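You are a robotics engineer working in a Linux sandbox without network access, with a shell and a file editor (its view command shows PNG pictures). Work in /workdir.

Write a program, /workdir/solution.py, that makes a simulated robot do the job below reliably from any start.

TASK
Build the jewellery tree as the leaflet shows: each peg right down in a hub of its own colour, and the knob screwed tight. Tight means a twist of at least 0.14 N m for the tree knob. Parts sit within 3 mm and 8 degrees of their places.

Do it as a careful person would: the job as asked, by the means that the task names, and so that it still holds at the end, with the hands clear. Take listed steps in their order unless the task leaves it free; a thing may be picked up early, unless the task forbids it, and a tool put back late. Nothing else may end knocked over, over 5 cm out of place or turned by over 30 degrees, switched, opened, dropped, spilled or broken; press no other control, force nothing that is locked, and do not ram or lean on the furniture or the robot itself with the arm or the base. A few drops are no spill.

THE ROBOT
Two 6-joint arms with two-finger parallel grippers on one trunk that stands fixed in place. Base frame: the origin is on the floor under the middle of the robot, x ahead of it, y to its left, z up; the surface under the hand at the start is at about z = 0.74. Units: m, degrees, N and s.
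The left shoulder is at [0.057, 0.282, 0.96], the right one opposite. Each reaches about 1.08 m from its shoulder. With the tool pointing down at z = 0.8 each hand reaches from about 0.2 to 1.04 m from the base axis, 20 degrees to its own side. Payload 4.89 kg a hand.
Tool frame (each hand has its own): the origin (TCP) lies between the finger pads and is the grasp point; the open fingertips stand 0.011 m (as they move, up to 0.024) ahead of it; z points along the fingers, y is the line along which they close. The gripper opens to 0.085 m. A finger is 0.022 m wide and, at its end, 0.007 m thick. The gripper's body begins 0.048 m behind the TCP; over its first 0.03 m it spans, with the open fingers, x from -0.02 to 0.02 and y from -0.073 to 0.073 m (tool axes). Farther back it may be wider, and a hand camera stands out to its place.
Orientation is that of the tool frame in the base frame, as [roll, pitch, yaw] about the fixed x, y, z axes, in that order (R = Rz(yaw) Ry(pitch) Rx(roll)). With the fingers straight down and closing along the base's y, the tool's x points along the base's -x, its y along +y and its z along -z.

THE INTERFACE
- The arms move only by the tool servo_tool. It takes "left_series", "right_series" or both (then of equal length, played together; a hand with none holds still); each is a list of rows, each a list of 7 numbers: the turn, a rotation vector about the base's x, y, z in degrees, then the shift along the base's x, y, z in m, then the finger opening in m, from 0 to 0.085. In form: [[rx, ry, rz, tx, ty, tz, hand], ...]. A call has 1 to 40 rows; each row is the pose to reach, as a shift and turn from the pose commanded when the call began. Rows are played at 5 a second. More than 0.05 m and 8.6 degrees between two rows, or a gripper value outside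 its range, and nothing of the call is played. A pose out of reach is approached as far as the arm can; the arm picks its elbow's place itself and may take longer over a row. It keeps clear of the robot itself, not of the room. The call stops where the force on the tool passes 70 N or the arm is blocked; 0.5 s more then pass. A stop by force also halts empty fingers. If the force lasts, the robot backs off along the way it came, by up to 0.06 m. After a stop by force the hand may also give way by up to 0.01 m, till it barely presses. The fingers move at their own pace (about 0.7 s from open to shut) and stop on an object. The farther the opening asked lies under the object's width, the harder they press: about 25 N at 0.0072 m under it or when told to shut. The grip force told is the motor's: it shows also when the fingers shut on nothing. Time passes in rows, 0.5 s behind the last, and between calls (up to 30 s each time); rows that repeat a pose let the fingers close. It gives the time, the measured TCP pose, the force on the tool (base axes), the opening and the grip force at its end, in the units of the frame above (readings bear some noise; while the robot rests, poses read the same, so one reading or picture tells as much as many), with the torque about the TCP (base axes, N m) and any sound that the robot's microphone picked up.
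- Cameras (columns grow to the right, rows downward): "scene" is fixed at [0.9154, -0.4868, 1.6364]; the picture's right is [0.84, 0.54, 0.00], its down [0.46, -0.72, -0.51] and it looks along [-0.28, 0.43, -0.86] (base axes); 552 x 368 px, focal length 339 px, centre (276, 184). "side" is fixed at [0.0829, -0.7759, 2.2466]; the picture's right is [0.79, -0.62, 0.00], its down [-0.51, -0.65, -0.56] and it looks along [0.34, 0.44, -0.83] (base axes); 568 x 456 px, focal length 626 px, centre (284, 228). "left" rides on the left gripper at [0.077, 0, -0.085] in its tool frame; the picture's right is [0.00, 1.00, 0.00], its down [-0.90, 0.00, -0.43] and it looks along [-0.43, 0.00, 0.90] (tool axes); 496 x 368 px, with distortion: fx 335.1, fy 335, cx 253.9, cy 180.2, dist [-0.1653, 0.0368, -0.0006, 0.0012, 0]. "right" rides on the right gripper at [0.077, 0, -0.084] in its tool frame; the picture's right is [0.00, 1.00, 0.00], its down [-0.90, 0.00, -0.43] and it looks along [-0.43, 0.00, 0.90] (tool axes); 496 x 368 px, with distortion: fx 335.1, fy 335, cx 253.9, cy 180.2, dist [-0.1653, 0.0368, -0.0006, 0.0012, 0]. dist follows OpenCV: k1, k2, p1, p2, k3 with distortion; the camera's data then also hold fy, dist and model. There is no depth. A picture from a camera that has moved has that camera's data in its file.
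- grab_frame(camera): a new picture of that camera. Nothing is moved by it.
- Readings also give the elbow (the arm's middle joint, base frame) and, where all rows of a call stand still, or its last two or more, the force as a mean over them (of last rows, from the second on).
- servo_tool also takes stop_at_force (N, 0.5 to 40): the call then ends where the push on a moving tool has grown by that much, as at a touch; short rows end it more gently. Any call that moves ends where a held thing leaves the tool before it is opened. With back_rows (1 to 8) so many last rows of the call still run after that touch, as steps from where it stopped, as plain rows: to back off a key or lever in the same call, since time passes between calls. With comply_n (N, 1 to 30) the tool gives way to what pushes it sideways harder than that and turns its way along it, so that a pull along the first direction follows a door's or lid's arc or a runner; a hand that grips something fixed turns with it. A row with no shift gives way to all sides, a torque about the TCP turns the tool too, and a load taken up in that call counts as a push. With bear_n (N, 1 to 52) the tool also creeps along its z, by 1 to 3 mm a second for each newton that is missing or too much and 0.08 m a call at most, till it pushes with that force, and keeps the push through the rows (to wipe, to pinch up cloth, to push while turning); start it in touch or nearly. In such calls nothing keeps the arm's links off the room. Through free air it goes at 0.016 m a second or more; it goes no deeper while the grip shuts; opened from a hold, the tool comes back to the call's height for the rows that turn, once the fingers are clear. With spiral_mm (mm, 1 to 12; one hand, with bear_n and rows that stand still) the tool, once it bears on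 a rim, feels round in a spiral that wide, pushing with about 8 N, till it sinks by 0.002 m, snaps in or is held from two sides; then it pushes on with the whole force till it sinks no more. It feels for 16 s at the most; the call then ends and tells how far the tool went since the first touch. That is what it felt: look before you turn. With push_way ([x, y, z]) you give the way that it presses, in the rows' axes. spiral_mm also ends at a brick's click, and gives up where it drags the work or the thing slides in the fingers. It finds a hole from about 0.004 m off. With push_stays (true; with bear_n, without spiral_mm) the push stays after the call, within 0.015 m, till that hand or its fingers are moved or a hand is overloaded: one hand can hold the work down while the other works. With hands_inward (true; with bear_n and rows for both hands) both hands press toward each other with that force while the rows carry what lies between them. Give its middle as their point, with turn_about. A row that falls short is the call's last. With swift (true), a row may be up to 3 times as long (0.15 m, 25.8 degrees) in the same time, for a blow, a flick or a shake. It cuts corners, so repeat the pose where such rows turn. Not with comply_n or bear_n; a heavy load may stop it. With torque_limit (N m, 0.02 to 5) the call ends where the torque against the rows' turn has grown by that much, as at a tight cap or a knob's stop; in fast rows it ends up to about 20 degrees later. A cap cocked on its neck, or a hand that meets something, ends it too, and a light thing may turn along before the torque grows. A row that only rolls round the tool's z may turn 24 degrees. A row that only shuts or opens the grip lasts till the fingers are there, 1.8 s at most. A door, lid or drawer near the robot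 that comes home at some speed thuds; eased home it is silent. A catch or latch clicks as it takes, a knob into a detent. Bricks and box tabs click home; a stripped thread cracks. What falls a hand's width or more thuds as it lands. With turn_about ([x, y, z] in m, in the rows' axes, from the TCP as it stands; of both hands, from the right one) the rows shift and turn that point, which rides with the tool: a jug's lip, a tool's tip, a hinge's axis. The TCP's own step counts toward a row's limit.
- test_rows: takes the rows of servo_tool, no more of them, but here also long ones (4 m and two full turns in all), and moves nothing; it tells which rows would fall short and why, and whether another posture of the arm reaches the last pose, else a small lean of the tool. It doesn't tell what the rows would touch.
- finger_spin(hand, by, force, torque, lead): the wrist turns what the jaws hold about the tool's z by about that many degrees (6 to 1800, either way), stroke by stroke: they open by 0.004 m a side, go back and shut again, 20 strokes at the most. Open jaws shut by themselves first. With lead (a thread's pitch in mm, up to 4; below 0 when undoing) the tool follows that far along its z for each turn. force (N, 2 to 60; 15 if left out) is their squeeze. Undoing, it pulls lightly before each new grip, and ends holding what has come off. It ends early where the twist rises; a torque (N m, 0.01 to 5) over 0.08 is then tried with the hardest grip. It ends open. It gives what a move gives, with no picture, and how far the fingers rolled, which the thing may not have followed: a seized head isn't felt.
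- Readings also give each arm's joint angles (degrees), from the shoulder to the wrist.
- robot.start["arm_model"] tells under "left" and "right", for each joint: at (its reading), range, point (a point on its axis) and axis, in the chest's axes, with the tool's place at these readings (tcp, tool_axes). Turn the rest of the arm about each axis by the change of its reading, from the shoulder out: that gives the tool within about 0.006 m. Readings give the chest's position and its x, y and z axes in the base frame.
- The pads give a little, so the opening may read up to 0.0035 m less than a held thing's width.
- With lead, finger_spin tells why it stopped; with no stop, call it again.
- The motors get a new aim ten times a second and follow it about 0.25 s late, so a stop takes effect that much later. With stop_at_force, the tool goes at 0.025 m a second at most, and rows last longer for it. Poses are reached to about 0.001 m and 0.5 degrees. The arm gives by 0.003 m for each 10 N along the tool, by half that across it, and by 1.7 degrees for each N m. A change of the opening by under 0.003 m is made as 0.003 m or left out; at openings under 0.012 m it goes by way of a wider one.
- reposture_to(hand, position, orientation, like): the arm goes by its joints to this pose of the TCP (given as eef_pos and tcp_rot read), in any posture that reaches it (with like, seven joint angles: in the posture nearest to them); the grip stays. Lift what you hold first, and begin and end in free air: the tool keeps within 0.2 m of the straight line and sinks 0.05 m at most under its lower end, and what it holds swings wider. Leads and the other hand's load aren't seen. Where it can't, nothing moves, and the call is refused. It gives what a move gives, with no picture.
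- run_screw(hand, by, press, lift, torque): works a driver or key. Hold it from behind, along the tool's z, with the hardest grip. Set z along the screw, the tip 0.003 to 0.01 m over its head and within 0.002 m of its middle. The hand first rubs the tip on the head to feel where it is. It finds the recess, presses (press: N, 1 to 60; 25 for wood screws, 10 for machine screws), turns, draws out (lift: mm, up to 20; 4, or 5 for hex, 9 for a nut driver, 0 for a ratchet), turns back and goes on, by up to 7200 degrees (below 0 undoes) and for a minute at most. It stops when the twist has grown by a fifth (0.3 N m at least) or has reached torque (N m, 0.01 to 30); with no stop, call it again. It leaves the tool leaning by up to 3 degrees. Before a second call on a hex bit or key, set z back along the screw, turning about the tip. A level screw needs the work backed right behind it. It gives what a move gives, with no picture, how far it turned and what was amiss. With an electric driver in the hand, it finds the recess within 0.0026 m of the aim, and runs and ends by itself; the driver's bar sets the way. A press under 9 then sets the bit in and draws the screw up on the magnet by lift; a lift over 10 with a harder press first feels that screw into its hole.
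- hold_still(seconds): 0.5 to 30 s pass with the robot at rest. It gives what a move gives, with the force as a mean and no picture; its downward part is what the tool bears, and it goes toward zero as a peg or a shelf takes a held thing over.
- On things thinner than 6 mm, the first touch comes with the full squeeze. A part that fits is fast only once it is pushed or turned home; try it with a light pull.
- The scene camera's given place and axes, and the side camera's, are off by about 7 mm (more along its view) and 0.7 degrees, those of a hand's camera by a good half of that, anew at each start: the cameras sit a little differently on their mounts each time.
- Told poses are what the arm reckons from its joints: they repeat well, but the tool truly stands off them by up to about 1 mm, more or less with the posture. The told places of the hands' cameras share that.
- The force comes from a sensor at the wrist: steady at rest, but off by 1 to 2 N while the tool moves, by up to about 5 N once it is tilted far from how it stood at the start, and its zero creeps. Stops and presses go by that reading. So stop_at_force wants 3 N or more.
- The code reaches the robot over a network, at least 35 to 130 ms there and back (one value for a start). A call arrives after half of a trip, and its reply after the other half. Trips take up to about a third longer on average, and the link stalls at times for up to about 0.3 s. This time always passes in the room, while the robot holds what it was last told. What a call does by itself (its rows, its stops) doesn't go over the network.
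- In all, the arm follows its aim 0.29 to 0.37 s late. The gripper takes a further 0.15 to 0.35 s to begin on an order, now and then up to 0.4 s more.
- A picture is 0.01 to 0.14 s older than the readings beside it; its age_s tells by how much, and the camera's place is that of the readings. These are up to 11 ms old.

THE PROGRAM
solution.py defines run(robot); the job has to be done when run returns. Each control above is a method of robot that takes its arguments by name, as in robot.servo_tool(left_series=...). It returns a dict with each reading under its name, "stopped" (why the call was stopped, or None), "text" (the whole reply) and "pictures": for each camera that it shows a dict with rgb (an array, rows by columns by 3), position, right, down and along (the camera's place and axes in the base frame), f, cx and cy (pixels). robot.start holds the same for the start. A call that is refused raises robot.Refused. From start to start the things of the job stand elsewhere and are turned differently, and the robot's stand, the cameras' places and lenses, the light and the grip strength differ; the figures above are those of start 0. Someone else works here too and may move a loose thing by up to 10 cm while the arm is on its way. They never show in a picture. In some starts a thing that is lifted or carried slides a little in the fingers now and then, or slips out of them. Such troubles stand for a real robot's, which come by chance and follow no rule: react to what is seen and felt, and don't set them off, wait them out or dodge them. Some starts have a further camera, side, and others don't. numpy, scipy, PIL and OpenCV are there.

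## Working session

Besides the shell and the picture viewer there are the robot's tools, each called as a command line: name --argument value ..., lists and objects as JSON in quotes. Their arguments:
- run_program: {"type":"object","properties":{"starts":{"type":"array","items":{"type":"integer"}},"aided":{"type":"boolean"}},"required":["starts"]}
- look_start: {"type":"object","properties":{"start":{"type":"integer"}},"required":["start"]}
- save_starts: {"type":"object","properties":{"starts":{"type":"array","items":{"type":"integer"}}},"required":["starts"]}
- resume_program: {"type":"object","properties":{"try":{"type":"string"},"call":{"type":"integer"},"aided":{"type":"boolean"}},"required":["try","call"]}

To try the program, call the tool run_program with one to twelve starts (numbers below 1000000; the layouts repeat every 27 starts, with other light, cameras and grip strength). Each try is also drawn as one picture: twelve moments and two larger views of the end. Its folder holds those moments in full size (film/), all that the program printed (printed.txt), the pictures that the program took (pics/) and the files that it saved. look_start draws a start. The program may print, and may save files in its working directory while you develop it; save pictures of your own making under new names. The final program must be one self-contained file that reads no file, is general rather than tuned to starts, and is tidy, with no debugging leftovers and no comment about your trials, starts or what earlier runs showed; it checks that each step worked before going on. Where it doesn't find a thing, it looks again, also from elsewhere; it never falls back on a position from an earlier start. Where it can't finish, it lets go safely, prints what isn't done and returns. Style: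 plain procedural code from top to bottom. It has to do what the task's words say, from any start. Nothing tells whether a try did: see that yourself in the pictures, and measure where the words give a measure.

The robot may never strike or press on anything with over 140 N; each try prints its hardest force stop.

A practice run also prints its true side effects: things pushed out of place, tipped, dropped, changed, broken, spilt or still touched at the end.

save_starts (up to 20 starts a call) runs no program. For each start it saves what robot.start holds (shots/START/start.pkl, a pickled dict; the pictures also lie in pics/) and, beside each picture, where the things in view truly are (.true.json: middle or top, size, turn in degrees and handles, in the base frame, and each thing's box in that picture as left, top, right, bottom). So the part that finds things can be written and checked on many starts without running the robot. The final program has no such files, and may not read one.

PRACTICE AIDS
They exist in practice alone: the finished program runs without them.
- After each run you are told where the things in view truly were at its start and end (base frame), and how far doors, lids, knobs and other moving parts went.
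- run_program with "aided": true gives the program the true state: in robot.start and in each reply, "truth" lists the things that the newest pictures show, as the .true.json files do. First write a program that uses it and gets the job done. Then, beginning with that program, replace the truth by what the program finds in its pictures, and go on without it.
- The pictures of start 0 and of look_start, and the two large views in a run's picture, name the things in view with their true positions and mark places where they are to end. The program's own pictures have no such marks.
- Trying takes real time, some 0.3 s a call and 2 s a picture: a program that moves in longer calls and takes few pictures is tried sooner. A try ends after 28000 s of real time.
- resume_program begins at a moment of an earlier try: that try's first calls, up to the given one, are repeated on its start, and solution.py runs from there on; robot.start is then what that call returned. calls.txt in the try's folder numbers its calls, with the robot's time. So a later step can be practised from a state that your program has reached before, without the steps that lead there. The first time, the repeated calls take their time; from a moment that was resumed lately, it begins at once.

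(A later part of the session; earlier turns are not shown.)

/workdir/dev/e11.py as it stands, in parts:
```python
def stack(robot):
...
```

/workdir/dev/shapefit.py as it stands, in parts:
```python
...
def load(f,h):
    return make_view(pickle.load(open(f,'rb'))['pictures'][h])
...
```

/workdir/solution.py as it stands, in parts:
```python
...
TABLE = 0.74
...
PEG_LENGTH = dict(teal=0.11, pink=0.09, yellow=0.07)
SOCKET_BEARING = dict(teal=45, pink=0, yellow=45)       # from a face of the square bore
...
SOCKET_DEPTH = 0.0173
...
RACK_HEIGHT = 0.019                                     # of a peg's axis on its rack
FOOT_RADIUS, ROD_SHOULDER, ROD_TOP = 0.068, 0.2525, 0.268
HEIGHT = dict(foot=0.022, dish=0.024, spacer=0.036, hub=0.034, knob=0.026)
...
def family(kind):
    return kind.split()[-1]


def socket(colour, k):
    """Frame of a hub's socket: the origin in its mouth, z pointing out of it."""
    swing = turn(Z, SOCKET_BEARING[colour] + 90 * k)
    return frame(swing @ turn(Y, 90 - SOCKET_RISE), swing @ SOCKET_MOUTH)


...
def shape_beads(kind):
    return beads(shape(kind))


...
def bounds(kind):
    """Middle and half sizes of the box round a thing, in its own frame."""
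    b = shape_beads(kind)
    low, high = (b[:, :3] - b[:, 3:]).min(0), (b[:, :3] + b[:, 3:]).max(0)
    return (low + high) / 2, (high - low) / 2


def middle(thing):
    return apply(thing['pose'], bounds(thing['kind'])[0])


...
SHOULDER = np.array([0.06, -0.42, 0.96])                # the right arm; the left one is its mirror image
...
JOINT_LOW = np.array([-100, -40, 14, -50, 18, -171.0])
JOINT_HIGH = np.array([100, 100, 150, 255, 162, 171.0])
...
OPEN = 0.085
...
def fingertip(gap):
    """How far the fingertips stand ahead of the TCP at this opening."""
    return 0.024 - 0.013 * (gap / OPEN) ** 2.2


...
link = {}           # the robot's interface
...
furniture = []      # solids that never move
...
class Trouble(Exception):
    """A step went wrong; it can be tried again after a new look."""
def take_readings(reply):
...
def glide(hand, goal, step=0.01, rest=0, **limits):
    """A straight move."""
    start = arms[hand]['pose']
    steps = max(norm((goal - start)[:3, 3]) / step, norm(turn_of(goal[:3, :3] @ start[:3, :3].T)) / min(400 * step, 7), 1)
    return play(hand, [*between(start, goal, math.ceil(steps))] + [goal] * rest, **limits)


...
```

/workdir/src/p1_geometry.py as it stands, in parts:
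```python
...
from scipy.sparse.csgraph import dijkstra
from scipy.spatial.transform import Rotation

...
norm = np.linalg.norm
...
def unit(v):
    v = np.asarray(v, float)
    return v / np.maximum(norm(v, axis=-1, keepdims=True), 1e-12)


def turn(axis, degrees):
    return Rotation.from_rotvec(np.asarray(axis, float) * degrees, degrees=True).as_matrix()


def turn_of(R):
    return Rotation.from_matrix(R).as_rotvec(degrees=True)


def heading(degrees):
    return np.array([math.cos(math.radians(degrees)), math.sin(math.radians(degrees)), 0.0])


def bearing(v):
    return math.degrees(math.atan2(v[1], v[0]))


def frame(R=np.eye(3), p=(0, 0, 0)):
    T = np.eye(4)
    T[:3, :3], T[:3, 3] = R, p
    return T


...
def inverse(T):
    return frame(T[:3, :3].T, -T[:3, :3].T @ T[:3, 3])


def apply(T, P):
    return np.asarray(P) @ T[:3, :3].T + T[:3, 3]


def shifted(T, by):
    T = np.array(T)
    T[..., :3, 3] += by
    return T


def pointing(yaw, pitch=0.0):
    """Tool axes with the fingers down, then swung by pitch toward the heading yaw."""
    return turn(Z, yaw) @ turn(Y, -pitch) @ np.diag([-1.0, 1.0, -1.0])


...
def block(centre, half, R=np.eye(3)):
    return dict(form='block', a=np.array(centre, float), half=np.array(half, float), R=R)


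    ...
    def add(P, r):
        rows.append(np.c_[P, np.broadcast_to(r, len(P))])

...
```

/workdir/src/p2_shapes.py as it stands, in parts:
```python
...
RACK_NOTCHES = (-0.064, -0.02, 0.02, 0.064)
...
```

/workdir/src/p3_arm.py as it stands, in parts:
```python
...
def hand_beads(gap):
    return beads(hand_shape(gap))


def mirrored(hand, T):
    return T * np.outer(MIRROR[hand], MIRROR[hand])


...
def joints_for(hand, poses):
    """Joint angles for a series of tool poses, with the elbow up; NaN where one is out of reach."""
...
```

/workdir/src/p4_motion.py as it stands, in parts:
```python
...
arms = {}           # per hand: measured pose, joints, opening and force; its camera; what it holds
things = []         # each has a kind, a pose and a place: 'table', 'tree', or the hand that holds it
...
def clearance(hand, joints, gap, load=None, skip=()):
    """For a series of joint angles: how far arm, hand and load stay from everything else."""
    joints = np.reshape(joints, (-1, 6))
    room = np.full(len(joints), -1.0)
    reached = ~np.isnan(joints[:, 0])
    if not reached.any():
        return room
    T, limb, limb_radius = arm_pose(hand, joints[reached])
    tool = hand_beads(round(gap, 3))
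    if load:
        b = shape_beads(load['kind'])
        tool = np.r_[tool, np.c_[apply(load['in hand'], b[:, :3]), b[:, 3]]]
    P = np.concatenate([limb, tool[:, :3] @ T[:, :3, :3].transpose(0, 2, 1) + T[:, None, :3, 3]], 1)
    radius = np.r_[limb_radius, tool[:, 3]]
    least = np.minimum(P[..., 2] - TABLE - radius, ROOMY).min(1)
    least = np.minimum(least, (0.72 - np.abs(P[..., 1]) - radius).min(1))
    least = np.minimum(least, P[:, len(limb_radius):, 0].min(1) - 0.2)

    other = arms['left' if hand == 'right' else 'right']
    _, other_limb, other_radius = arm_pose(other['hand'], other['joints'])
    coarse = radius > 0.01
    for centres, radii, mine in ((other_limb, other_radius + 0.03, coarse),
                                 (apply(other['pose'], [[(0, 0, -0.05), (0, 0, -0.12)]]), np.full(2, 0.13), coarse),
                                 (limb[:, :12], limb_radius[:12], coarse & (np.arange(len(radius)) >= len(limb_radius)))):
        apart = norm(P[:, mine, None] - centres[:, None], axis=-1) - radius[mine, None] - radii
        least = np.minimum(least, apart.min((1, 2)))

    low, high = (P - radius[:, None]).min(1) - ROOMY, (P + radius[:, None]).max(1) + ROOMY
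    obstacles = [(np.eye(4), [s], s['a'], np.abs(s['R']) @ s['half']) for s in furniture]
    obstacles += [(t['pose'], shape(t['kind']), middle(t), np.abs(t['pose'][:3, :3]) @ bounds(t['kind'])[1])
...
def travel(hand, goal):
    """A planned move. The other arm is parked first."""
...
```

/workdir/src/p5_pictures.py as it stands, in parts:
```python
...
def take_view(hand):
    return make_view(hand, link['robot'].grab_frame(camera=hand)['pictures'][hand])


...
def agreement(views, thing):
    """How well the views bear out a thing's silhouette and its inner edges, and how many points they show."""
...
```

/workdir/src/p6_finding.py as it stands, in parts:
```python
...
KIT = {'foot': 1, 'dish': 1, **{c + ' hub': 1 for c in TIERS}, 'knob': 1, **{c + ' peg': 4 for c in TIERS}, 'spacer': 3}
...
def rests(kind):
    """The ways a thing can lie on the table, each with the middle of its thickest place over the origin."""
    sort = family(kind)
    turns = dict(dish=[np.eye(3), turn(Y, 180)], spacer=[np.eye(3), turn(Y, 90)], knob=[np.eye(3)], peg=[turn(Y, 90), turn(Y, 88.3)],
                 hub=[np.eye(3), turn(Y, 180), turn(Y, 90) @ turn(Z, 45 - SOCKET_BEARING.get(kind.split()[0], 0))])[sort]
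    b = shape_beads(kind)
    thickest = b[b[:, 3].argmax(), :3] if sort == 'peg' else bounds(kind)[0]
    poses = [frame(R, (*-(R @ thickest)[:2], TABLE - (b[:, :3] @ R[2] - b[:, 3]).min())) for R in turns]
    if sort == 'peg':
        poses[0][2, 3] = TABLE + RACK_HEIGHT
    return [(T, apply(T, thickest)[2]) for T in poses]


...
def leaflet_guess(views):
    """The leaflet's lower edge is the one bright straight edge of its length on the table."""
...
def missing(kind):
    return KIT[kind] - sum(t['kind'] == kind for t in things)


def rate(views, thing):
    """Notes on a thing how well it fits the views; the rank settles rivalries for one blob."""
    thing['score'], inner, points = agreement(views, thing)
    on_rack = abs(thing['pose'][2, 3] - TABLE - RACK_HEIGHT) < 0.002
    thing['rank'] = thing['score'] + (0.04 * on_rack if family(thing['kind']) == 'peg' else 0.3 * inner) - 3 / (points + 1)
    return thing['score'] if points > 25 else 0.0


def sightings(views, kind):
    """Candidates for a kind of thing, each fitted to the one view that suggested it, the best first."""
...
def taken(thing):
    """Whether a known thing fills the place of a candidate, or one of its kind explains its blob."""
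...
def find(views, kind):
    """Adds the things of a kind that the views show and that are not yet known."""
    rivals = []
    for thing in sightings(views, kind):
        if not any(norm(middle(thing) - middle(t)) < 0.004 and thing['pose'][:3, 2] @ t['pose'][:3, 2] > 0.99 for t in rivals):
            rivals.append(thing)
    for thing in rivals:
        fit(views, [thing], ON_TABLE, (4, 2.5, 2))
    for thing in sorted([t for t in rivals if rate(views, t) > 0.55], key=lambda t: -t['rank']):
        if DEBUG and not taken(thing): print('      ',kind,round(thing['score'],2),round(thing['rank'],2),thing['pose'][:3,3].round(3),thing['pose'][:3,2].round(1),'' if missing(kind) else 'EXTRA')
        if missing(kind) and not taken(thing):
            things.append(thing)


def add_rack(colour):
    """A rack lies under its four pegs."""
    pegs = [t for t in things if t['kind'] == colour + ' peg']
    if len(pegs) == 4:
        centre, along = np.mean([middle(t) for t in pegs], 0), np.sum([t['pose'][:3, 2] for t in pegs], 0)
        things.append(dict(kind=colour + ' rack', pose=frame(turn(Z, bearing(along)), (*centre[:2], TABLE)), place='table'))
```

View /workdir/tmp/a.png

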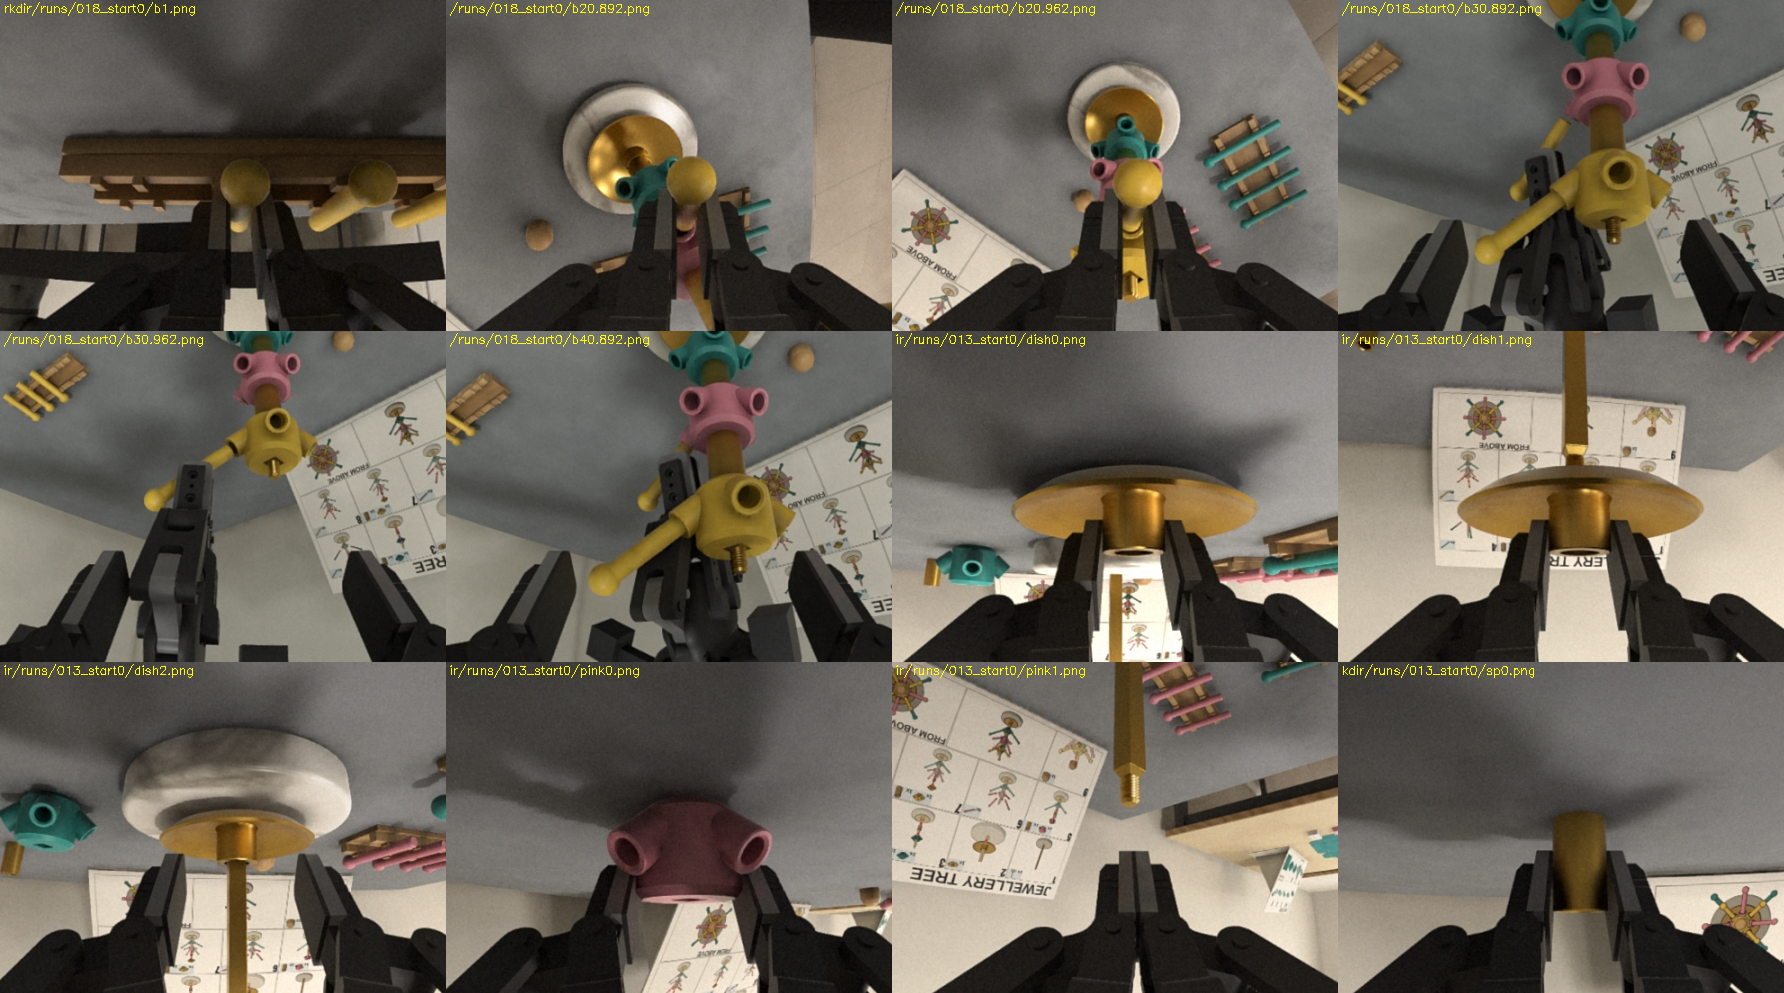

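```bash
cd /workdir && grep -E "^(in|before|back|open|grip|at) " runs/018_start0/printed.txt | cut -c1-150; python - <<'EOF'
import json,glob
for s in range(27):
    T={}
    for f in glob.glob(f'/workdir/shots/{s}/pics/*.true.json'):
        for t in json.load(open(f))['things']: T[(t['name'],*t['centre'])]=t
    import numpy as np
    g=lambda n:[t['centre'][:2] for t in T.values() if n in t['name']]
    m=lambda n:np.round(np.mean(g(n),0),2) if g(n) else None
    print(s,'foot',m('foot'),'teal',m('teal tree peg'),'pink',m('pink tree peg'),'yel',m('yellow tree peg'),'dish',m('dish'))
EOF
```

```text
at [0.6158, -0.2572, 0.7761] F [-0.1, -1.97, 0.89] M [0.14, -0.06, -0.13] g 0.03 0.1 [([0.712, 0.017, 0.874], 3.0, 0)] 
grip [0.6158, -0.2573, 0.7762] F [-0.2, -1.97, 0.87] M [0.14, -0.05, -0.13] g 0.0097 24.5 [([0.712, 0.017, 0.874], 3.0, 0)] 
before [0.6759, -0.0225, 1.0271] F [-0.32, -0.89, -0.43] M [0.18, -0.06, 0.02] g 0.0097 24.3 [([0.712, 0.017, 0.874], 3.0, 0)] 
in 0.000 [0.  0.4 0.4] [-0.2  0.  -0. ] [([0.712, 0.017, 0.874], 3.0, 0)]
in 0.002 [-0.6  0.7  1.7] [-0.2 -0.4 -1.6] [([0.712, 0.017, 0.874], 3.0, 0)]
in 0.004 [-0.7  0.6  3.7] [ 0.5 -0.3 -2.6] [([0.712, 0.017, 0.874], 3.0, 0)]
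in 0.006 [-0.8  0.3  6.1] [ 0.8 -0.2 -3.6] [([0.712, 0.017, 0.874], 3.0, 0)]
in 0.008 [0.  0.2 7.8] [ 1.2 -0.4 -5. ] [([0.712, 0.017, 0.874], 3.0, 0)]
in 0.010 [ 0.8 -0.   8.9] [ 1.6 -0.4 -6.5] [([0.713, 0.018, 0.874], 3.0, 0)]
in 0.012 [ 1.8 -0.1 10.2] [ 1.8 -0.4 -8. ] [([0.713, 0.018, 0.875], 3.0, 1)]
in 0.014 [ 2.1 -0.1 11.3] [ 2.  -0.6 -9.6] [([0.713, 0.018, 0.875], 3.0, 1)]
in 0.016 [ 2.9  0.7 13. ] [  2.7  -0.9 -11.1] [([0.714, 0.019, 0.875], 3.0, 1)]
in 0.018 [ 3.2  0.6 12.7] [  2.3  -1.  -13.1] [([0.714, 0.018, 0.875], 3.0, 1)]
in 0.020 [ 3.4  0.  13.4] [  3.2  -0.7 -14.7] [([0.714, 0.019, 0.875], 3.0, 1)]
in 0.022 [ 3.2  0.8 13.3] [  3.2  -0.8 -16.7] [([0.715, 0.019, 0.875], 3.0, 1)]
in 0.024 [ 3.2  0.8 13.2] [  3.2  -0.9 -18.3] [([0.715, 0.019, 0.875], 3.0, 1)]
in 0.026 [ 2.8 -0.1 12.7] [  2.9  -1.  -20.6] [([0.715, 0.019, 0.875], 3.0, 1)]
in 0.028 [ 3.7  0.8 14.5] [  3.5  -1.2 -21.6] [([0.715, 0.019, 0.875], 3.0, 1)]
in 0.030 [ 5.6  0.5 17.5] [  4.5  -1.4 -22.4] [([0.716, 0.02, 0.876], 3.0, 2)]
in 0.032 [ 6.5  0.2 18.5] [  4.7  -0.8 -23.5] [([0.716, 0.02, 0.876], 3.0, 2)]
in 0.034 [ 6.6  0.5 20.2] [  5.1  -1.3 -25.1] [([0.716, 0.02, 0.876], 3.0, 2)]
back [0.6903, -0.0083, 1.0115] F [-4.59, -4.98, 5.23] M [0.02, 0.05, 0.05] g 0.0097 25.0 [([0.714, 0.018, 0.875], 3.0, 1)] 
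open [0.6901, -0.0093, 1.0115] F [-0.74, -1.11, -0.5] M [0.15, -0.04, 0.03] g 0.0296 0.2 [([0.713, 0.017, 0.874], 3.0, 0)] 
at [0.6058, -0.2987, 0.7759] F [0.12, -2.33, 0.97] M [0.18, -0.03, -0.16] g 0.0296 0.1 [([0.713, 0.017, 0.874], 3.0, 0)] 
grip [0.6058, -0.2987, 0.7759] F [0.16, -2.33, 1.08] M [0.19, -0.03, -0.17] g 0.0097 24.6 [([0.713, 0.017, 0.874], 3.0, 0)] 
before [0.7215, -0.0377, 0.9558] F [-0.4, -0.63, 0.01] M [0.1, -0.08, -0.02] g 0.0097 24.6 [([0.713, 0.017, 0.874], 3.0, 0)] 
in 0.000 [-1.2  0.2  0.3] [-0.9  0.5  0.7] [([0.713, 0.017, 0.874], 3.0, 0)]
in 0.002 [-0.5  0.6  4.2] [-0.   0.4 -0.2] [([0.713, 0.017, 0.874], 3.0, 0)]
in 0.004 [-0.4  1.1  8.9] [ 0.  -0.  -0.4] [([0.713, 0.017, 0.874], 3.0, 0)]
in 0.006 [ 0.1  0.9 12.3] [ 0.1  0.1 -0.6] [([0.713, 0.017, 0.874], 3.0, 0)]
in 0.008 [ 0.1  2.3 16.1] [ 0.5 -0.4 -0.6] [([0.713, 0.018, 0.874], 3.0, 0)]
in 0.010 [ 1.3  2.  19.1] [ 1.2 -0.1 -1.6] [([0.713, 0.019, 0.875], 3.0, 1)]
in 0.012 [ 1.  -0.3  8.6] [ 0.9  0.1 -9.1] [([0.713, 0.018, 0.874], 3.0, 0)]
in 0.014 [ 1.4  0.5 10.6] [ 1.  -0.2 -9.5] [([0.713, 0.018, 0.874], 3.0, 0)]
in 0.016 [ 1.1  0.7 13.9] [  0.8  -0.3 -10.1] [([0.713, 0.018, 0.874], 3.0, 0)]
in 0.018 [ 1.  -1.  14.9] [  1.   -0.6 -12. ] [([0.713, 0.018, 0.874], 3.0, 0)]
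in 0.020 [ 2.1 -1.6 17.2] [  1.3  -0.4 -13.1] [([0.713, 0.018, 0.874], 3.0, 0)]
in 0.022 [ 3.2 -2.  18.9] [  2.1  -0.4 -14.1] [([0.712, 0.019, 0.875], 3.0, 0)]
in 0.024 [ 4.7 -1.3 20.5] [  2.8  -0.6 -15.2] [([0.712, 0.02, 0.875], 3.0, 1)]
in 0.026 [ 6.  -1.8 22.6] [  3.5  -0.4 -16. ] [([0.712, 0.021, 0.875], 3.0, 1)]
in 0.028 [ 5.7 -1.7 22.3] [  3.8  -1.1 -18.2] [([0.712, 0.022, 0.876], 3.0, 1)]
in 0.030 [ 7.3 -1.7 25.5] [  3.9  -1.  -18.8] [([0.712, 0.022, 0.876], 3.0, 1)]
in 0.032 [ 9.1 -2.6 26.8] [  4.4  -1.1 -20.1] [([0.712, 0.023, 0.876], 4.0, 2)]
in 0.034 [ 9.7 -3.  28.5] [  5.1  -1.2 -21.4] [([0.713, 0.024, 0.876], 5.0, 2)]
back [0.7216, -0.0178, 0.9431] F [4.18, -6.87, 12.73] M [0.73, 0.48, -0.07] g 0.0097 24.1 [([0.712, 0.023, 0.875], 4.0, 1)] 
open [0.7224, -0.0194, 0.9424] F [0.99, -4.6, 0.13] M [0.23, 0.05, 0.0] g 0.0293 0.0 [([0.708, 0.022, 0.876], 0.0, 2)] 
0 foot [0.71 0.02] teal [0.63 0.2 ] pink [0.79 0.23] yel [ 0.61 -0.26] dish [0.57 0.  ]
1 foot [0.78 0.09] teal [0.64 0.35] pink [0.82 0.32] yel [ 0.67 -0.1 ] dish [0.59 0.19]
2 foot [ 0.6  -0.07] teal [0.63 0.26] pink [0.77 0.22] yel [ 0.59 -0.3 ] dish [0.58 0.09]
3 foot [0.8  0.08] teal [0.65 0.23] pink [0.89 0.31] yel [ 0.71 -0.27] dish [ 0.62 -0.04]
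4 foot [ 0.75 -0.14] teal [0.62 0.17] pink [0.8  0.22] yel [ 0.63 -0.34] dish [ 0.6  -0.21]
5 foot [0.84 0.06] teal [0.73 0.41] pink [0.88 0.35] yel [ 0.65 -0.19] dish [ 0.67 -0.04]
6 foot [ 0.72 -0.02] teal [0.6  0.36] pink [0.76 0.33] yel [ 0.64 -0.3 ] dish [0.57 0.04]
7 foot [0.79 0.16] teal [0.72 0.37] pink [0.91 0.39] yel [ 0.64 -0.23] dish [ 0.95 -0.03]
8 foot [0.83 0.05] teal [0.64 0.34] pink [0.91 0.39] yel [ 0.66 -0.2 ] dish [0.68 0.18]
9 foot [0.79 0.1 ] teal [0.62 0.35] pink [0.77 0.39] yel [ 0.62 -0.07] dish [0.63 0.09]
10 foot [ 0.61 -0.04] teal [0.57 0.34] pink [0.79 0.27] yel [ 0.56 -0.22] dish [0.57 0.14]
11 foot [0.74 0.08] teal [0.64 0.4 ] pink [0.8  0.43] yel [ 0.6  -0.07] dish [0.58 0.1 ]
12 foot [0.85 0.07] teal [0.64 0.4 ] pink [0.81 0.36] yel [ 0.66 -0.18] dish [0.7  0.05]
13 foot [ 0.86 -0.09] teal [0.69 0.24] pink [0.89 0.15] yel [ 0.64 -0.34] dish [0.68 0.  ]
14 foot [ 0.84 -0.04] teal [0.66 0.24] pink [0.85 0.25] yel [ 0.64 -0.27] dish [0.68 0.07]
15 foot [0.54 0.05] teal [0.51 0.38] pink [0.75 0.42] yel [ 0.49 -0.18] dish [0.46 0.22]
16 foot [ 0.64 -0.04] teal [0.65 0.24] pink [0.9  0.32] yel [ 0.59 -0.21] dish [0.65 0.47]
17 foot [0.68 0.05] teal [0.61 0.44] pink [0.87 0.36] yel [ 0.74 -0.18] dish [0.6  0.23]
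18 foot [ 0.71 -0.03] teal [0.58 0.32] pink [0.73 0.32] yel [ 0.53 -0.26] dish [0.54 0.04]
19 foot [ 0.58 -0.15] teal [0.54 0.23] pink [0.84 0.23] yel [ 0.63 -0.31] dish [0.6  0.04]
20 foot [ 0.76 -0.13] teal [0.64 0.23] pink [0.8  0.21] yel [ 0.61 -0.37] dish [0.62 0.02]
21 foot [0.69 0.03] teal [0.51 0.39] pink [0.74 0.35] yel [ 0.57 -0.21] dish [0.51 0.19]
22 foot [ 0.69 -0.02] teal [0.6  0.28] pink [0.73 0.27] yel [ 0.52 -0.3 ] dish [ 0.5  -0.18]
23 foot [ 0.71 -0.09] teal [0.6  0.24] pink [0.77 0.21] yel [ 0.57 -0.34] dish [0.55 0.01]
24 foot [ 0.95 -0.03] teal [0.63 0.37] pink [0.81 0.4 ] yel [ 0.62 -0.16] dish [0.77 0.13]
25 foot [0.68 0.05] teal [0.59 0.3 ] pink [0.76 0.36] yel [ 0.57 -0.24] dish [0.52 0.13]
26 foot [ 0.81 -0.04] teal [0.64 0.24] pink [0.82 0.26] yel [ 0.65 -0.3 ] dish [0.65 0.02]
```

```bash
cd /workdir && python - <<'EOF'
p='src/p4_motion.py'; s=open(p).read()
s=s.replace("""    tool = hand_beads(round(gap, 3))
""","""    tool = hand_beads(round(gap, 3))
    tool = np.c_[tool[:, :3], tool[:, 3] + 0.06 * (norm(tool[:, :3], axis=1) - 0.035).clip(0, 0.12)]
""").replace("radius = np.r_[limb_radius, tool[:, 3]]","radius = np.r_[limb_radius + 0.007, tool[:, 3]]").replace("coarse = radius > 0.01\n","coarse = radius > 0.016\n")
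open(p,'w').write(s)
p='src/p6_finding.py'; s=open(p).read()
s=s.replace("        if DEBUG and not taken(thing): print('      ',kind,round(thing['score'],2),round(thing['rank'],2),thing['pose'][:3,3].round(3),thing['pose'][:3,2].round(1),'' if missing(kind) else 'EXTRA')\n","")
s=s.replace("knob=[np.eye(3)],","knob=[np.eye(3), turn(Y, 90)],")
s+='''

def calibrate(views):
    """Works out how the hand cameras really sit, from the upright things of which there is only one."""
    for kind in [k for k, count in KIT.items() if count == 1]:
        best = [[t for t in sightings([view], kind) if t['pose'][2, 2] > 0.9][:1] for view in views]
        seen = [t for ts in best for t in ts]
        if seen:
            spots = np.array([t['pose'][:3, 3] for t in seen])
            near = norm(spots[:, None] - spots, axis=2) < 0.03
            k = np.argmax((near + 0.01 * np.eye(len(seen))) @ [t['score'] - 0.45 for t in seen])
            things.append({**seen[k], 'pose': frame(seen[k]['pose'][:3, :3], spots[near[k]].mean(0))})
    fit(views, things, ON_TABLE, (14, 10, 7, 5, 3), calibrate=True)
    things.clear()
'''
open(p,'w').write(s)
EOF
cat > src/p7_looking.py <<'EOF'
# ---------------------------------------------------------------- looking

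CAMERA, CAMERA_DIP = np.array([0.077, 0.0, -0.085]), 25.5       # in the tool frame
OVERVIEWS = ((0.58, 0.38, 0, -15), (0.76, 0.33, 0, -2), (0.78, 0.15, 0, 15), (0.8, 0.04, 70, -10), (0.58, 0.22, -80, -15))
KNOWN_PLACE = np.diag([0.003, 0.003, 0.0005, 0.2, 0.2, 4])


def first(kind):
    return next(t for t in things if t['kind'] == kind)


def loose(kind):
    return [t for t in things if t['kind'] == kind and t['place'] == 'table']


def forget(thing):
    things[:] = [t for t in things if t is not thing]


def viewpoint(target, R, away):
    """The tool pose with these axes whose camera has the target in the middle of its picture."""
    return frame(R, target - R @ (CAMERA + away * turn(Y, -CAMERA_DIP) @ Z))


def overviews(hand, shift=(0, 0)):
    """Pictures from high over one half of the table."""
    views = []
    for x, y, yaw, pitch in OVERVIEWS:
        R = pointing(yaw, pitch)
        pose = mirrored(hand, mirrored('left', frame(R, (*(np.add((x, y), shift) - (R @ CAMERA)[:2]), 1.085))))
        if clearance(hand, joints_for(hand, pose), arms[hand]['gap'], arms[hand]['held'])[0] > 0.012 or hand == 'right':
            travel(hand, pose)
            views.append(take_view(hand))
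    return views
EOF
echo
```

```text
(no output)
```

```bash
cd /workdir && cat > src/p7_looking.py <<'EOF'
# ---------------------------------------------------------------- looking

CAMERA, CAMERA_DIP = np.array([0.077, 0.0, -0.085]), 25.5       # in the tool frame
OVERVIEWS = ((0.58, -0.38, 0, -15), (0.76, -0.33, 0, -2), (0.74, -0.15, 0, 22), (0.8, -0.04, -70, -10), (0.58, -0.22, 80, -15))
KNOWN_PLACE = np.diag([0.003, 0.003, 0.0005, 0.2, 0.2, 4])


def the(kind):
    return next(t for t in things if t['kind'] == kind)


def loose(kind):
    return [t for t in things if t['kind'] == kind and t['place'] == 'table']


def forget(thing):
    things[:] = [t for t in things if t is not thing]


def viewpoint(target, R, away):
    """The tool pose with these axes whose camera has the target in the middle of its picture."""
    return frame(R, target - R @ (CAMERA + away * turn(Y, -CAMERA_DIP) @ Z))


def overviews(shift):
    """Pictures of the whole table from high above it."""
    views = []
    for hand, (x, y, yaw, pitch) in itertools.product(HANDS, OVERVIEWS):
        R = pointing(yaw, pitch)
        pose = mirrored(hand, frame(R, (*(np.add((x, y), shift) - (R @ CAMERA)[:2]), 1.085)))
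        if not np.isnan(joints_for(hand, pose)).any():
            travel(hand, pose)
            views.append(take_view(hand))
    return views


def first_survey():
    """Calibrates the cameras and finds the leaflet, the racks and all parts."""
    furniture.append(block((0.75, 0, 0.87), (0.35, 0.6, 0.145)))
    views = []
    for shift in ((0, 0), (0.05, 0.07), (-0.06, -0.08)):
        views += overviews(shift)
        unknown = furniture.pop()
        things.clear()
        calibrate(views)
        things.append(leaflet_guess(views))
        for kind in KIT:
            find(views, kind)
            if family(kind) == 'peg':
                add_rack(kind.split()[0])
        if not any(map(missing, KIT)):
            fit(views, [t for t in things if t['kind'] in KIT], ON_TABLE, (3, 2, 2), calibrate=True)
            return
        furniture.append(unknown)
    raise Trouble('not found: ' + ', '.join(filter(missing, KIT)))


def survey():
    """Finds the loose parts anew."""
    views = []
    for shift in ((0, 0), (0.05, 0.07), (-0.06, -0.08)):
        views += overviews(shift)
        things[:] = [t for t in things if t['place'] != 'table' or t['kind'] not in KIT]
        for kind in filter(missing, KIT):
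            find(views, kind)
        if not any(map(missing, KIT)):
            return


def refit_tree(views, part, slack):
    """Measures one part of the tree and moves the rest with it. Gives the part's pose as seen."""
    before = part['pose']
    fit(views, [part], slack, (12, 8, 5, 3, 2, 2))
    seen = part['pose']
    level = frame(turn(Z, bearing(seen[:3, 0])), (*seen[:2, 3], before[2, 3]))
    for thing in [t for t in things if t['place'] == 'tree' and t is not part]:
        rides = part['kind'] == thing['kind'].split()[0] + ' hub'
        thing['pose'] = level @ inverse(before) @ thing['pose'] if rides else shifted(thing['pose'], (level - before)[:3, 3])
    part['pose'] = level
    return seen


def measure_rod():
    """Looks straight down on the rod, for its place and the turn of its square."""
    foot = the('foot')
    top = apply(foot['pose'], (0, 0, ROD_TOP))
    poses = np.array([viewpoint(top, pointing(yaw, -CAMERA_DIP), 0.115) for yaw in range(-180, 180, 30)])
    costs = {hand: strain(hand, poses[:, None], arms[hand]['gap']) + 0.3 * (hand != link['busy']) for hand in HANDS}
    hand = min(HANDS, key=lambda h: costs[h].min())
    travel(hand, poses[costs[hand].argmin()])
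    view = take_view(hand)
    refit_tree([view], foot, np.diag([0.01, 0.01, 0.0005, 0.1, 0.1, 0.1]))
    start, trials = foot['pose'], []
    for spin in range(-45, 45, 15):
        foot['pose'] = start @ frame(turn(Z, spin))
        fit([view], [foot], np.diag([0.002, 0.002, 0.0005, 0.1, 0.1, 15]), (4, 3, 2, 2))
        trials.append((agreement([view], foot), foot['pose']))
    (score, inner, _), seen = max(trials, key=lambda trial: trial[0][1])
    foot['pose'] = frame(turn(Z, bearing(seen[:3, 0])), (*apply(seen, (0, 0, ROD_SHOULDER))[:2], TABLE))
    note('rod', hand, foot['pose'][:2, 3], bearing(seen[:3, 0]), score, inner, [(t[0][1], bearing(t[1][:3, 0])) for t in trials], view=view, show=[foot])
    if score < 0.4:
        raise Trouble('the foot is not where it was')


def measure_held(views, hand):
    """Measures how the part really sits in the fingers."""
    held, view = arms[hand]['held'], views[0]
    held['pose'] = view['tool'] @ held['in hand']
    axes = view['tool'][:3, :3]
    slack = np.zeros((6, 7))
    slack[:3, :3], slack[3:, 3:6], slack[3:, 6] = axes * (0.003, 0.0015, 0.003), axes * (0.2, 4, 0.2), 2 * held['pose'][:3, 2]
    fit([view], [held], slack, (12, 8, 5, 3, 2, 2))
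    score = agreement([view], held)
    change = inverse(view['tool']) @ held['pose'] @ inverse(held['in hand'])
    note('held', held['kind'], (apply(change, apply(held['in hand'], (0, 0, 0))) - held['in hand'][:3, 3]) * 1000, turn_of(change[:3, :3]), score, view=view, show=[held])
    held['in hand'] = inverse(view['tool']) @ held['pose']
    held['pose'] = arms[hand]['pose'] @ held['in hand']


def still_there(view, thing):
    """Refits a loose thing. Where it has been moved, searches the picture for it."""
    before = thing['pose']
    fit([view], [thing], KNOWN_PLACE, (10, 6, 4, 2.5, 2))
    score = rate([view], thing)
    note('look', thing['kind'], (thing['pose'] - before)[:3, 3] * 1000, turn_of(thing['pose'][:3, :3] @ before[:3, :3].T), score, view=view, show=[thing])
    if score > 0.55:
        return norm((thing['pose'] - before)[:3, 3]) < 0.008
    forget(thing)
    find([view], thing['kind'])
    return False
EOF
cat > src/p8_planning.py <<'EOF'
# ---------------------------------------------------------------- choosing grips and places

WIDTH = dict(foot=0.01, dish=0.0245, spacer=0.0205, hub=0.039, peg=0.01, knob=0.027)        # between the pads
LOOSE_GAP = dict(foot=0.04, dish=0.044, spacer=0.04, hub=0.072, peg=0.028, knob=0.046)
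HOVER = 0.075

# A grip: the fingers' tilt from the part's axis, whether the camera is toward the part's upper end, how far the
# fingertips reach past the axis and their height along it (on a peg, from its middle), and a cost.
# A cost of None marks a grip that is only good for shifting the part to a handier place.
GRIPS = dict(
    foot=[(48, False, 0.008, 0.195, 0), (36, False, 0.008, 0.215, 0.3), (62, False, 0.008, 0.195, 0.3)],
    dish=[(45, False, 0.008, 0.017, 0), (36, False, 0.008, 0.0155, 0.3), (20, False, 0.004, 0.013, None), (0, False, 0, 0.01, None),
          (30, True, 0.006, 0.015, None)],
    spacer=[(45, False, 0.008, 0.018, 0), (36, False, 0.008, 0.018, 0.3), (52, False, 0.007, 0.023, 0.4), (45, False, 0, 0.015, 0.8),
            (0, False, 0, 0.014, None), (20, False, 0.004, 0.016, None), (35, True, 0.007, 0.018, None), (90, False, 0.007, 0.02, None)],
    hub=[(45, False, 0.008, 0.022, 0), (36, False, 0.008, 0.02, 0.3), (52, False, 0.007, 0.023, 0.4),
         (0, False, 0, 0.014, None), (20, False, 0.004, 0.017, None), (35, True, 0.007, 0.02, None), (90, False, 0.01, 0.017, None),
         (135, False, 0.008, 0.017, None), (135, True, 0.008, 0.017, None), (180, False, 0, 0.024, None)],
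    knob=[(0, False, 0, 0.004, 0), (25, False, 0.004, 0.008, None), (45, False, 0.003, 0.011, None), (40, True, 0.003, 0.011, None)],
    peg=[(48, True, 0.0006, -0.006, 0), (41, True, -0.0005, -0.005, 0.25), (57, True, 0.002, -0.007, 0.35),
         (48, True, -0.003, -0.006, 1.2), (60, True, -0.0013, -0.007, 1.4),
         *[(tilt, flip, reach, along, None) for flip in (True, False)
           for tilt, reach, along in ((90, 0.007, 0), (90, 0.004, 0), (70, 0.004, -0.005), (115, 0.003, 0.006), (120, -0.0013, 0.006))]])


def grip_pose(kind, grip, spin=None):
    """The tool's pose in the part's frame, with the fingers coming from the bearing spin."""
    tilt, flip, reach, height, _ = grip
    spin = spins(kind)[0] if spin is None else spin
    R = pointing(spin, tilt) @ turn(Z, 180 * flip)
    height += bounds(kind)[0][2] * (family(kind) == 'peg')
    return frame(R, reach * heading(spin) + height * Z - fingertip(WIDTH[family(kind)]) * R[:, 2])


def spins(kind, pose=np.eye(4)):
    """The bearings about a part's axis from which it may be taken."""
    if family(kind) in ('hub', 'foot'):
        return np.arange(0, 360, 90) + SOCKET_BEARING.get(kind.split()[0], 45) - 45
    if abs(pose[2, 2]) > 0.7:
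        return np.arange(0, 360, 15)
    return bearing(-pose[2, :3]) + np.array([0, -15, 15, -30, 30])


def backed(tool, by):
    """A pose drawn back from a grip, partly along the fingers and partly upward."""
    return shifted(tool, by * unit(Z - tool[..., :3, 2]))


def strain(hand, ways, gap, load=None, skip=()):
    """A cost for each series of poses: high near other things and near the joints' limits, infinite beyond."""
    joints = joints_for(hand, ways).reshape(len(ways), -1, 6)
    joints[np.isnan(joints).any((1, 2))] = np.nan
    room = clearance(hand, joints, gap, load, skip).reshape(len(ways), -1)
    margin = np.minimum(joints - JOINT_LOW, JOINT_HIGH - joints).min(1)
    cost = (0.004 / (room.clip(0) + 0.001)).mean(1) + ((1 - margin / 25).clip(0) ** 2).sum(1)
    return np.where(room.min(1) > 0.0008, cost, np.inf)


def best_take(hand, thing, grip):
    """The cheapest way to use a grip on a thing where it lies: cost, the thing's pose, the tool's pose in it."""
    kind, poses = thing['kind'], [thing['pose']]
    if kind == 'spacer':
        poses.append(thing['pose'] @ frame(turn(Y, 180), HEIGHT[kind] * Z))
    options = [(pose, grip_pose(kind, grip, spin)) for pose in poses for spin in spins(kind, pose)]
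    tools = np.array([pose @ own for pose, own in options])
    ways = np.stack([backed(tools, by) for by in (0, 0.012, 0.035, HOVER)] + [shifted(tools, 0.04 * Z)], 1)
    cost = strain(hand, ways, LOOSE_GAP[family(kind)]) + 0.6 * np.abs(tools[:, 2, 1]) + 0.1 * np.abs(tools[:, 1, 1] - 1)
    closed = np.flatnonzero(np.isfinite(cost))
    cost[closed[clearance(hand, joints_for(hand, tools[closed]), WIDTH[family(kind)], skip=[thing]) < 0.0008]] = np.inf
    return (cost.min(), *options[cost.argmin()])


def stack_top():
    return sum(HEIGHT.get(family(t['kind']), 0) for t in things if t['place'] == 'tree')


def seat_for(kind, slot, spin, anchor):
    """Where a part is to end. The anchor is the pose of its hub for a peg, else that of the foot."""
    if family(kind) == 'peg':
        return anchor @ socket(kind.split()[0], slot) @ frame(turn(Z, spin), -SOCKET_DEPTH * Z)
    return anchor @ frame(turn(Z, spin), stack_top() * Z)


def anchor_for(kind):
    return the(kind.split()[0] + ' hub' if family(kind) == 'peg' else 'foot')


def entrance(kind, seat):
    """The shift from a part's seat back to where it is just clear of the socket or the rod."""
    return (SOCKET_DEPTH + 0.003) * seat[:3, 2] if family(kind) == 'peg' else (TABLE + ROD_TOP + 0.004 - seat[2, 3]) * Z


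def sighting_poses(kind, tool):
    """Poses beside the entrance from which the camera sees past the fingers."""
    aside, up = (0.06, 0.05) if family(kind) in ('peg', 'knob') else (0.03, 0.025)
    return [shifted(tool, up * Z + side * aside * tool[:3, 1]) for side in (-1, 1)]


def best_seat(hand, kind, in_hand, avoid=()):
    """The cheapest way to bring a part that sits so in the hand to its place: cost, socket and spin."""
    anchor = anchor_for(kind)['pose']
    if family(kind) == 'peg':
        taken_slots = [t['slot'] for t in things if t['kind'] == kind and t['place'] == 'tree']
        level = bearing(-inverse(in_hand)[:3, 2] * (-1, -1, 0))
        options = [(slot, roll - level) for slot in range(4) if slot not in taken_slots for roll in (0, -12, 12, -25, 25, -40, 40, -55, 55)]
    else:
        options = [(0, spin) for spin in range(0, 360, 90 if family(kind) == 'hub' else 15)]
    ways = []
    for slot, spin in options:
        seat = seat_for(kind, slot, spin, anchor)
        tool, way = seat @ inverse(in_hand), entrance(kind, seat)
        ways.append([*(shifted(tool, f * way) for f in (0, 0.2, 0.5, 1)), *sighting_poses(kind, shifted(tool, way)),
                     backed(tool, 0.03), backed(tool, HOVER)])
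    ways = np.array(ways)
    cost = strain(hand, ways, LOOSE_GAP[family(kind)]) + 0.5 * np.abs(ways[:, 0, 2, 1])
    cost += [1.5 * sum(slot == s and abs((spin - a + 180) % 360 - 180) < 8 for s, a in avoid) for slot, spin in options]
    return (cost.min(), *options[cost.argmin()])


def useful_grips(kind):
    """The hands and grips with which a part can be brought to its place, the cheapest first."""
    found = [(grip[4] + best_seat(hand, kind, inverse(grip_pose(kind, grip)))[0], hand, grip)
             for hand in HANDS for grip in GRIPS[family(kind)] if grip[4] is not None]
    return sorted([f for f in found if f[0] < np.inf], key=lambda f: f[0])


def best_fetch(candidates, useful):
    """The cheapest take of one of these things with one of the useful grips: hand, thing, its pose, the tool's in it."""
    best = (np.inf, None)
    for cost, hand, grip in useful:
        for thing in candidates if cost < best[0] else ():
            extra, pose, own = best_take(hand, thing, grip)
            best = min(best, (cost + extra, (hand, thing, pose, own)), key=lambda b: b[0])
    return best[1]


def free_spots(skip):
    """Spots on the table between the things, with their distances to the nearest thing other than skip."""
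    spots = GRID[::10, ::10].reshape(-1, 2)
    spots = spots[[cv2.pointPolygonTest(link['worktop'], (float(x), float(y)), True) > -0.001 for x, y in spots]]
    others = np.concatenate([apply(t['pose'], shape_beads(t['kind'])[::3, :3]) for t in things if t is not skip and t['place'] not in HANDS])
    return spots, cKDTree(others[:, :2]).query(spots)[0]


def resting_places(thing):
    """Poses in which a part could be put down: a peg in a free notch of a rack, anything on a free spot."""
    kind, places = thing['kind'], []
    if family(kind) == 'peg':
        pegs = [middle(t) for t in things if family(t['kind']) == 'peg']
        for rack, y in itertools.product([t for t in things if family(t['kind']) == 'rack'], RACK_NOTCHES):
            place = rack['pose'] @ frame(turn(Y, 90), (-PEG_LENGTH[kind.split()[0]] / 2, y, RACK_HEIGHT))
            fits = 0.44 * PEG_LENGTH[rack['kind'].split()[0]] + 0.035 < PEG_LENGTH[kind.split()[0]]
            if fits and min(norm(apply(rack['pose'], (0, y, RACK_HEIGHT)) - p) for p in pegs) > 0.025:
                places.append(place)
    spots, room = free_spots(thing)
    worth = np.minimum(room, 0.13) - 0.12 * norm(spots - middle(thing)[:2], axis=1) - 0.3 * (spots[:, 0] - 0.72).clip(0)
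    ways = [T for T, _ in rests(kind) if T[2, 2] > -0.5][family(kind) == 'peg':]
    for _ in range(5):
        spot = spots[worth.argmax()]
        worth[norm(spots - spot, axis=1) < 0.07] = -np.inf
        for T in ways:
            yaws = (0, 45) if T[2, 2] > 0.9 else (0, -45, 45, -90, 90, 180)
            centred = shifted(T, -apply(T, bounds(kind)[0]) * (1, 1, 0))
            places += [frame(turn(Z, yaw), (*spot, 0)) @ centred for yaw in yaws]
    return places


def best_shift(thing, places, useful=None):
    """How to take a thing and where to put it so that a useful grip can follow: the take, and the new pose."""
    takes = [(*best_take(hand, thing, grip), hand, grip) for hand in HANDS for grip in GRIPS[family(thing['kind'])]]
    takes = sorted([t for t in takes if t[0] < np.inf], key=lambda t: t[0])
    here = thing['pose']
    try:
        for thing['pose'] in places if takes else ():
            if useful is None or best_fetch([thing], useful):
                for _, pose, own, hand, grip in takes:
                    cost, there, own_there = best_take(hand, thing, grip)
                    if cost < np.inf:
                        return (hand, thing, pose, own), there @ own_there @ inverse(own)
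    finally:
        thing['pose'] = here
    return None


def building_sites():
    """Poses for the foot that both arms reach and that leave room around it; none where it stands well."""
    foot = the('foot')
    spots, room = free_spots(foot)
    spots = np.r_[[foot['pose'][:2, 3]], spots]
    others = np.concatenate([apply(t['pose'], shape_beads(t['kind'])[::3, :3]) for t in things if t is not foot])
    room = np.r_[cKDTree(others[:, :2]).query(spots[0])[0], room]
    far = np.hypot(spots[:, 0] - SHOULDER[0], np.abs(spots[:, 1]) - SHOULDER[1])
    worth = np.minimum(room, 0.13) - 1.0 * (far - 0.78).clip(0) - 0.03 * norm(spots - spots[0], axis=1)
    worth[0] += 0.03
    worth[1:][(room[1:] < FOOT_RADIUS + 0.012) | (spots[1:, 0] < link['worktop'][..., 0].min() + 0.04)] = -np.inf
    order = [k for k in np.argsort(-worth)[:8] if worth[k] > worth[0]]
    return [frame(foot['pose'][:3, :3], (*spots[k], TABLE)) for k in order]
EOF
sed -i 's/^from scipy.spatial.transform import Rotation/from scipy.spatial import cKDTree\nfrom scipy.spatial.transform import Rotation/' src/p1_geometry.py
cat > dev/e14.py <<'EOF'
import pickle
def note(*a,**k): pass
def run(robot):
    link['robot']=robot; link['busy']='left'
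    for h in HANDS: arms[h]={'hand':h,'held':None,'opening':OPEN,'mount error':np.zeros(6)}
    take_readings(robot.start)
    for h in HANDS: glide(h,shifted(arms[h]['pose'],(1.11-arms[h]['pose'][2,3])*Z),0.03)
    first_survey()
    print(len(things),' '.join('%.2f'%t.get('score',0) for t in things))
    for t in things: t.pop('view',None)
    pickle.dump((things,{h:arms[h]['mount error'] for h in HANDS}),open('things.pkl','wb'))
    foot=the('foot'); print('survey',foot['pose'][:2,3].round(4),round(bearing(foot['pose'][:3,0])%90,1))
    measure_rod(); print('rod',foot['pose'][:2,3].round(4),round(bearing(foot['pose'][:3,0])%90,1))
EOF
cat src/p*.py dev/e14.py > solution.py && python -c "exec(open('solution.py').read())" && echo ok
```

```text
ok
```

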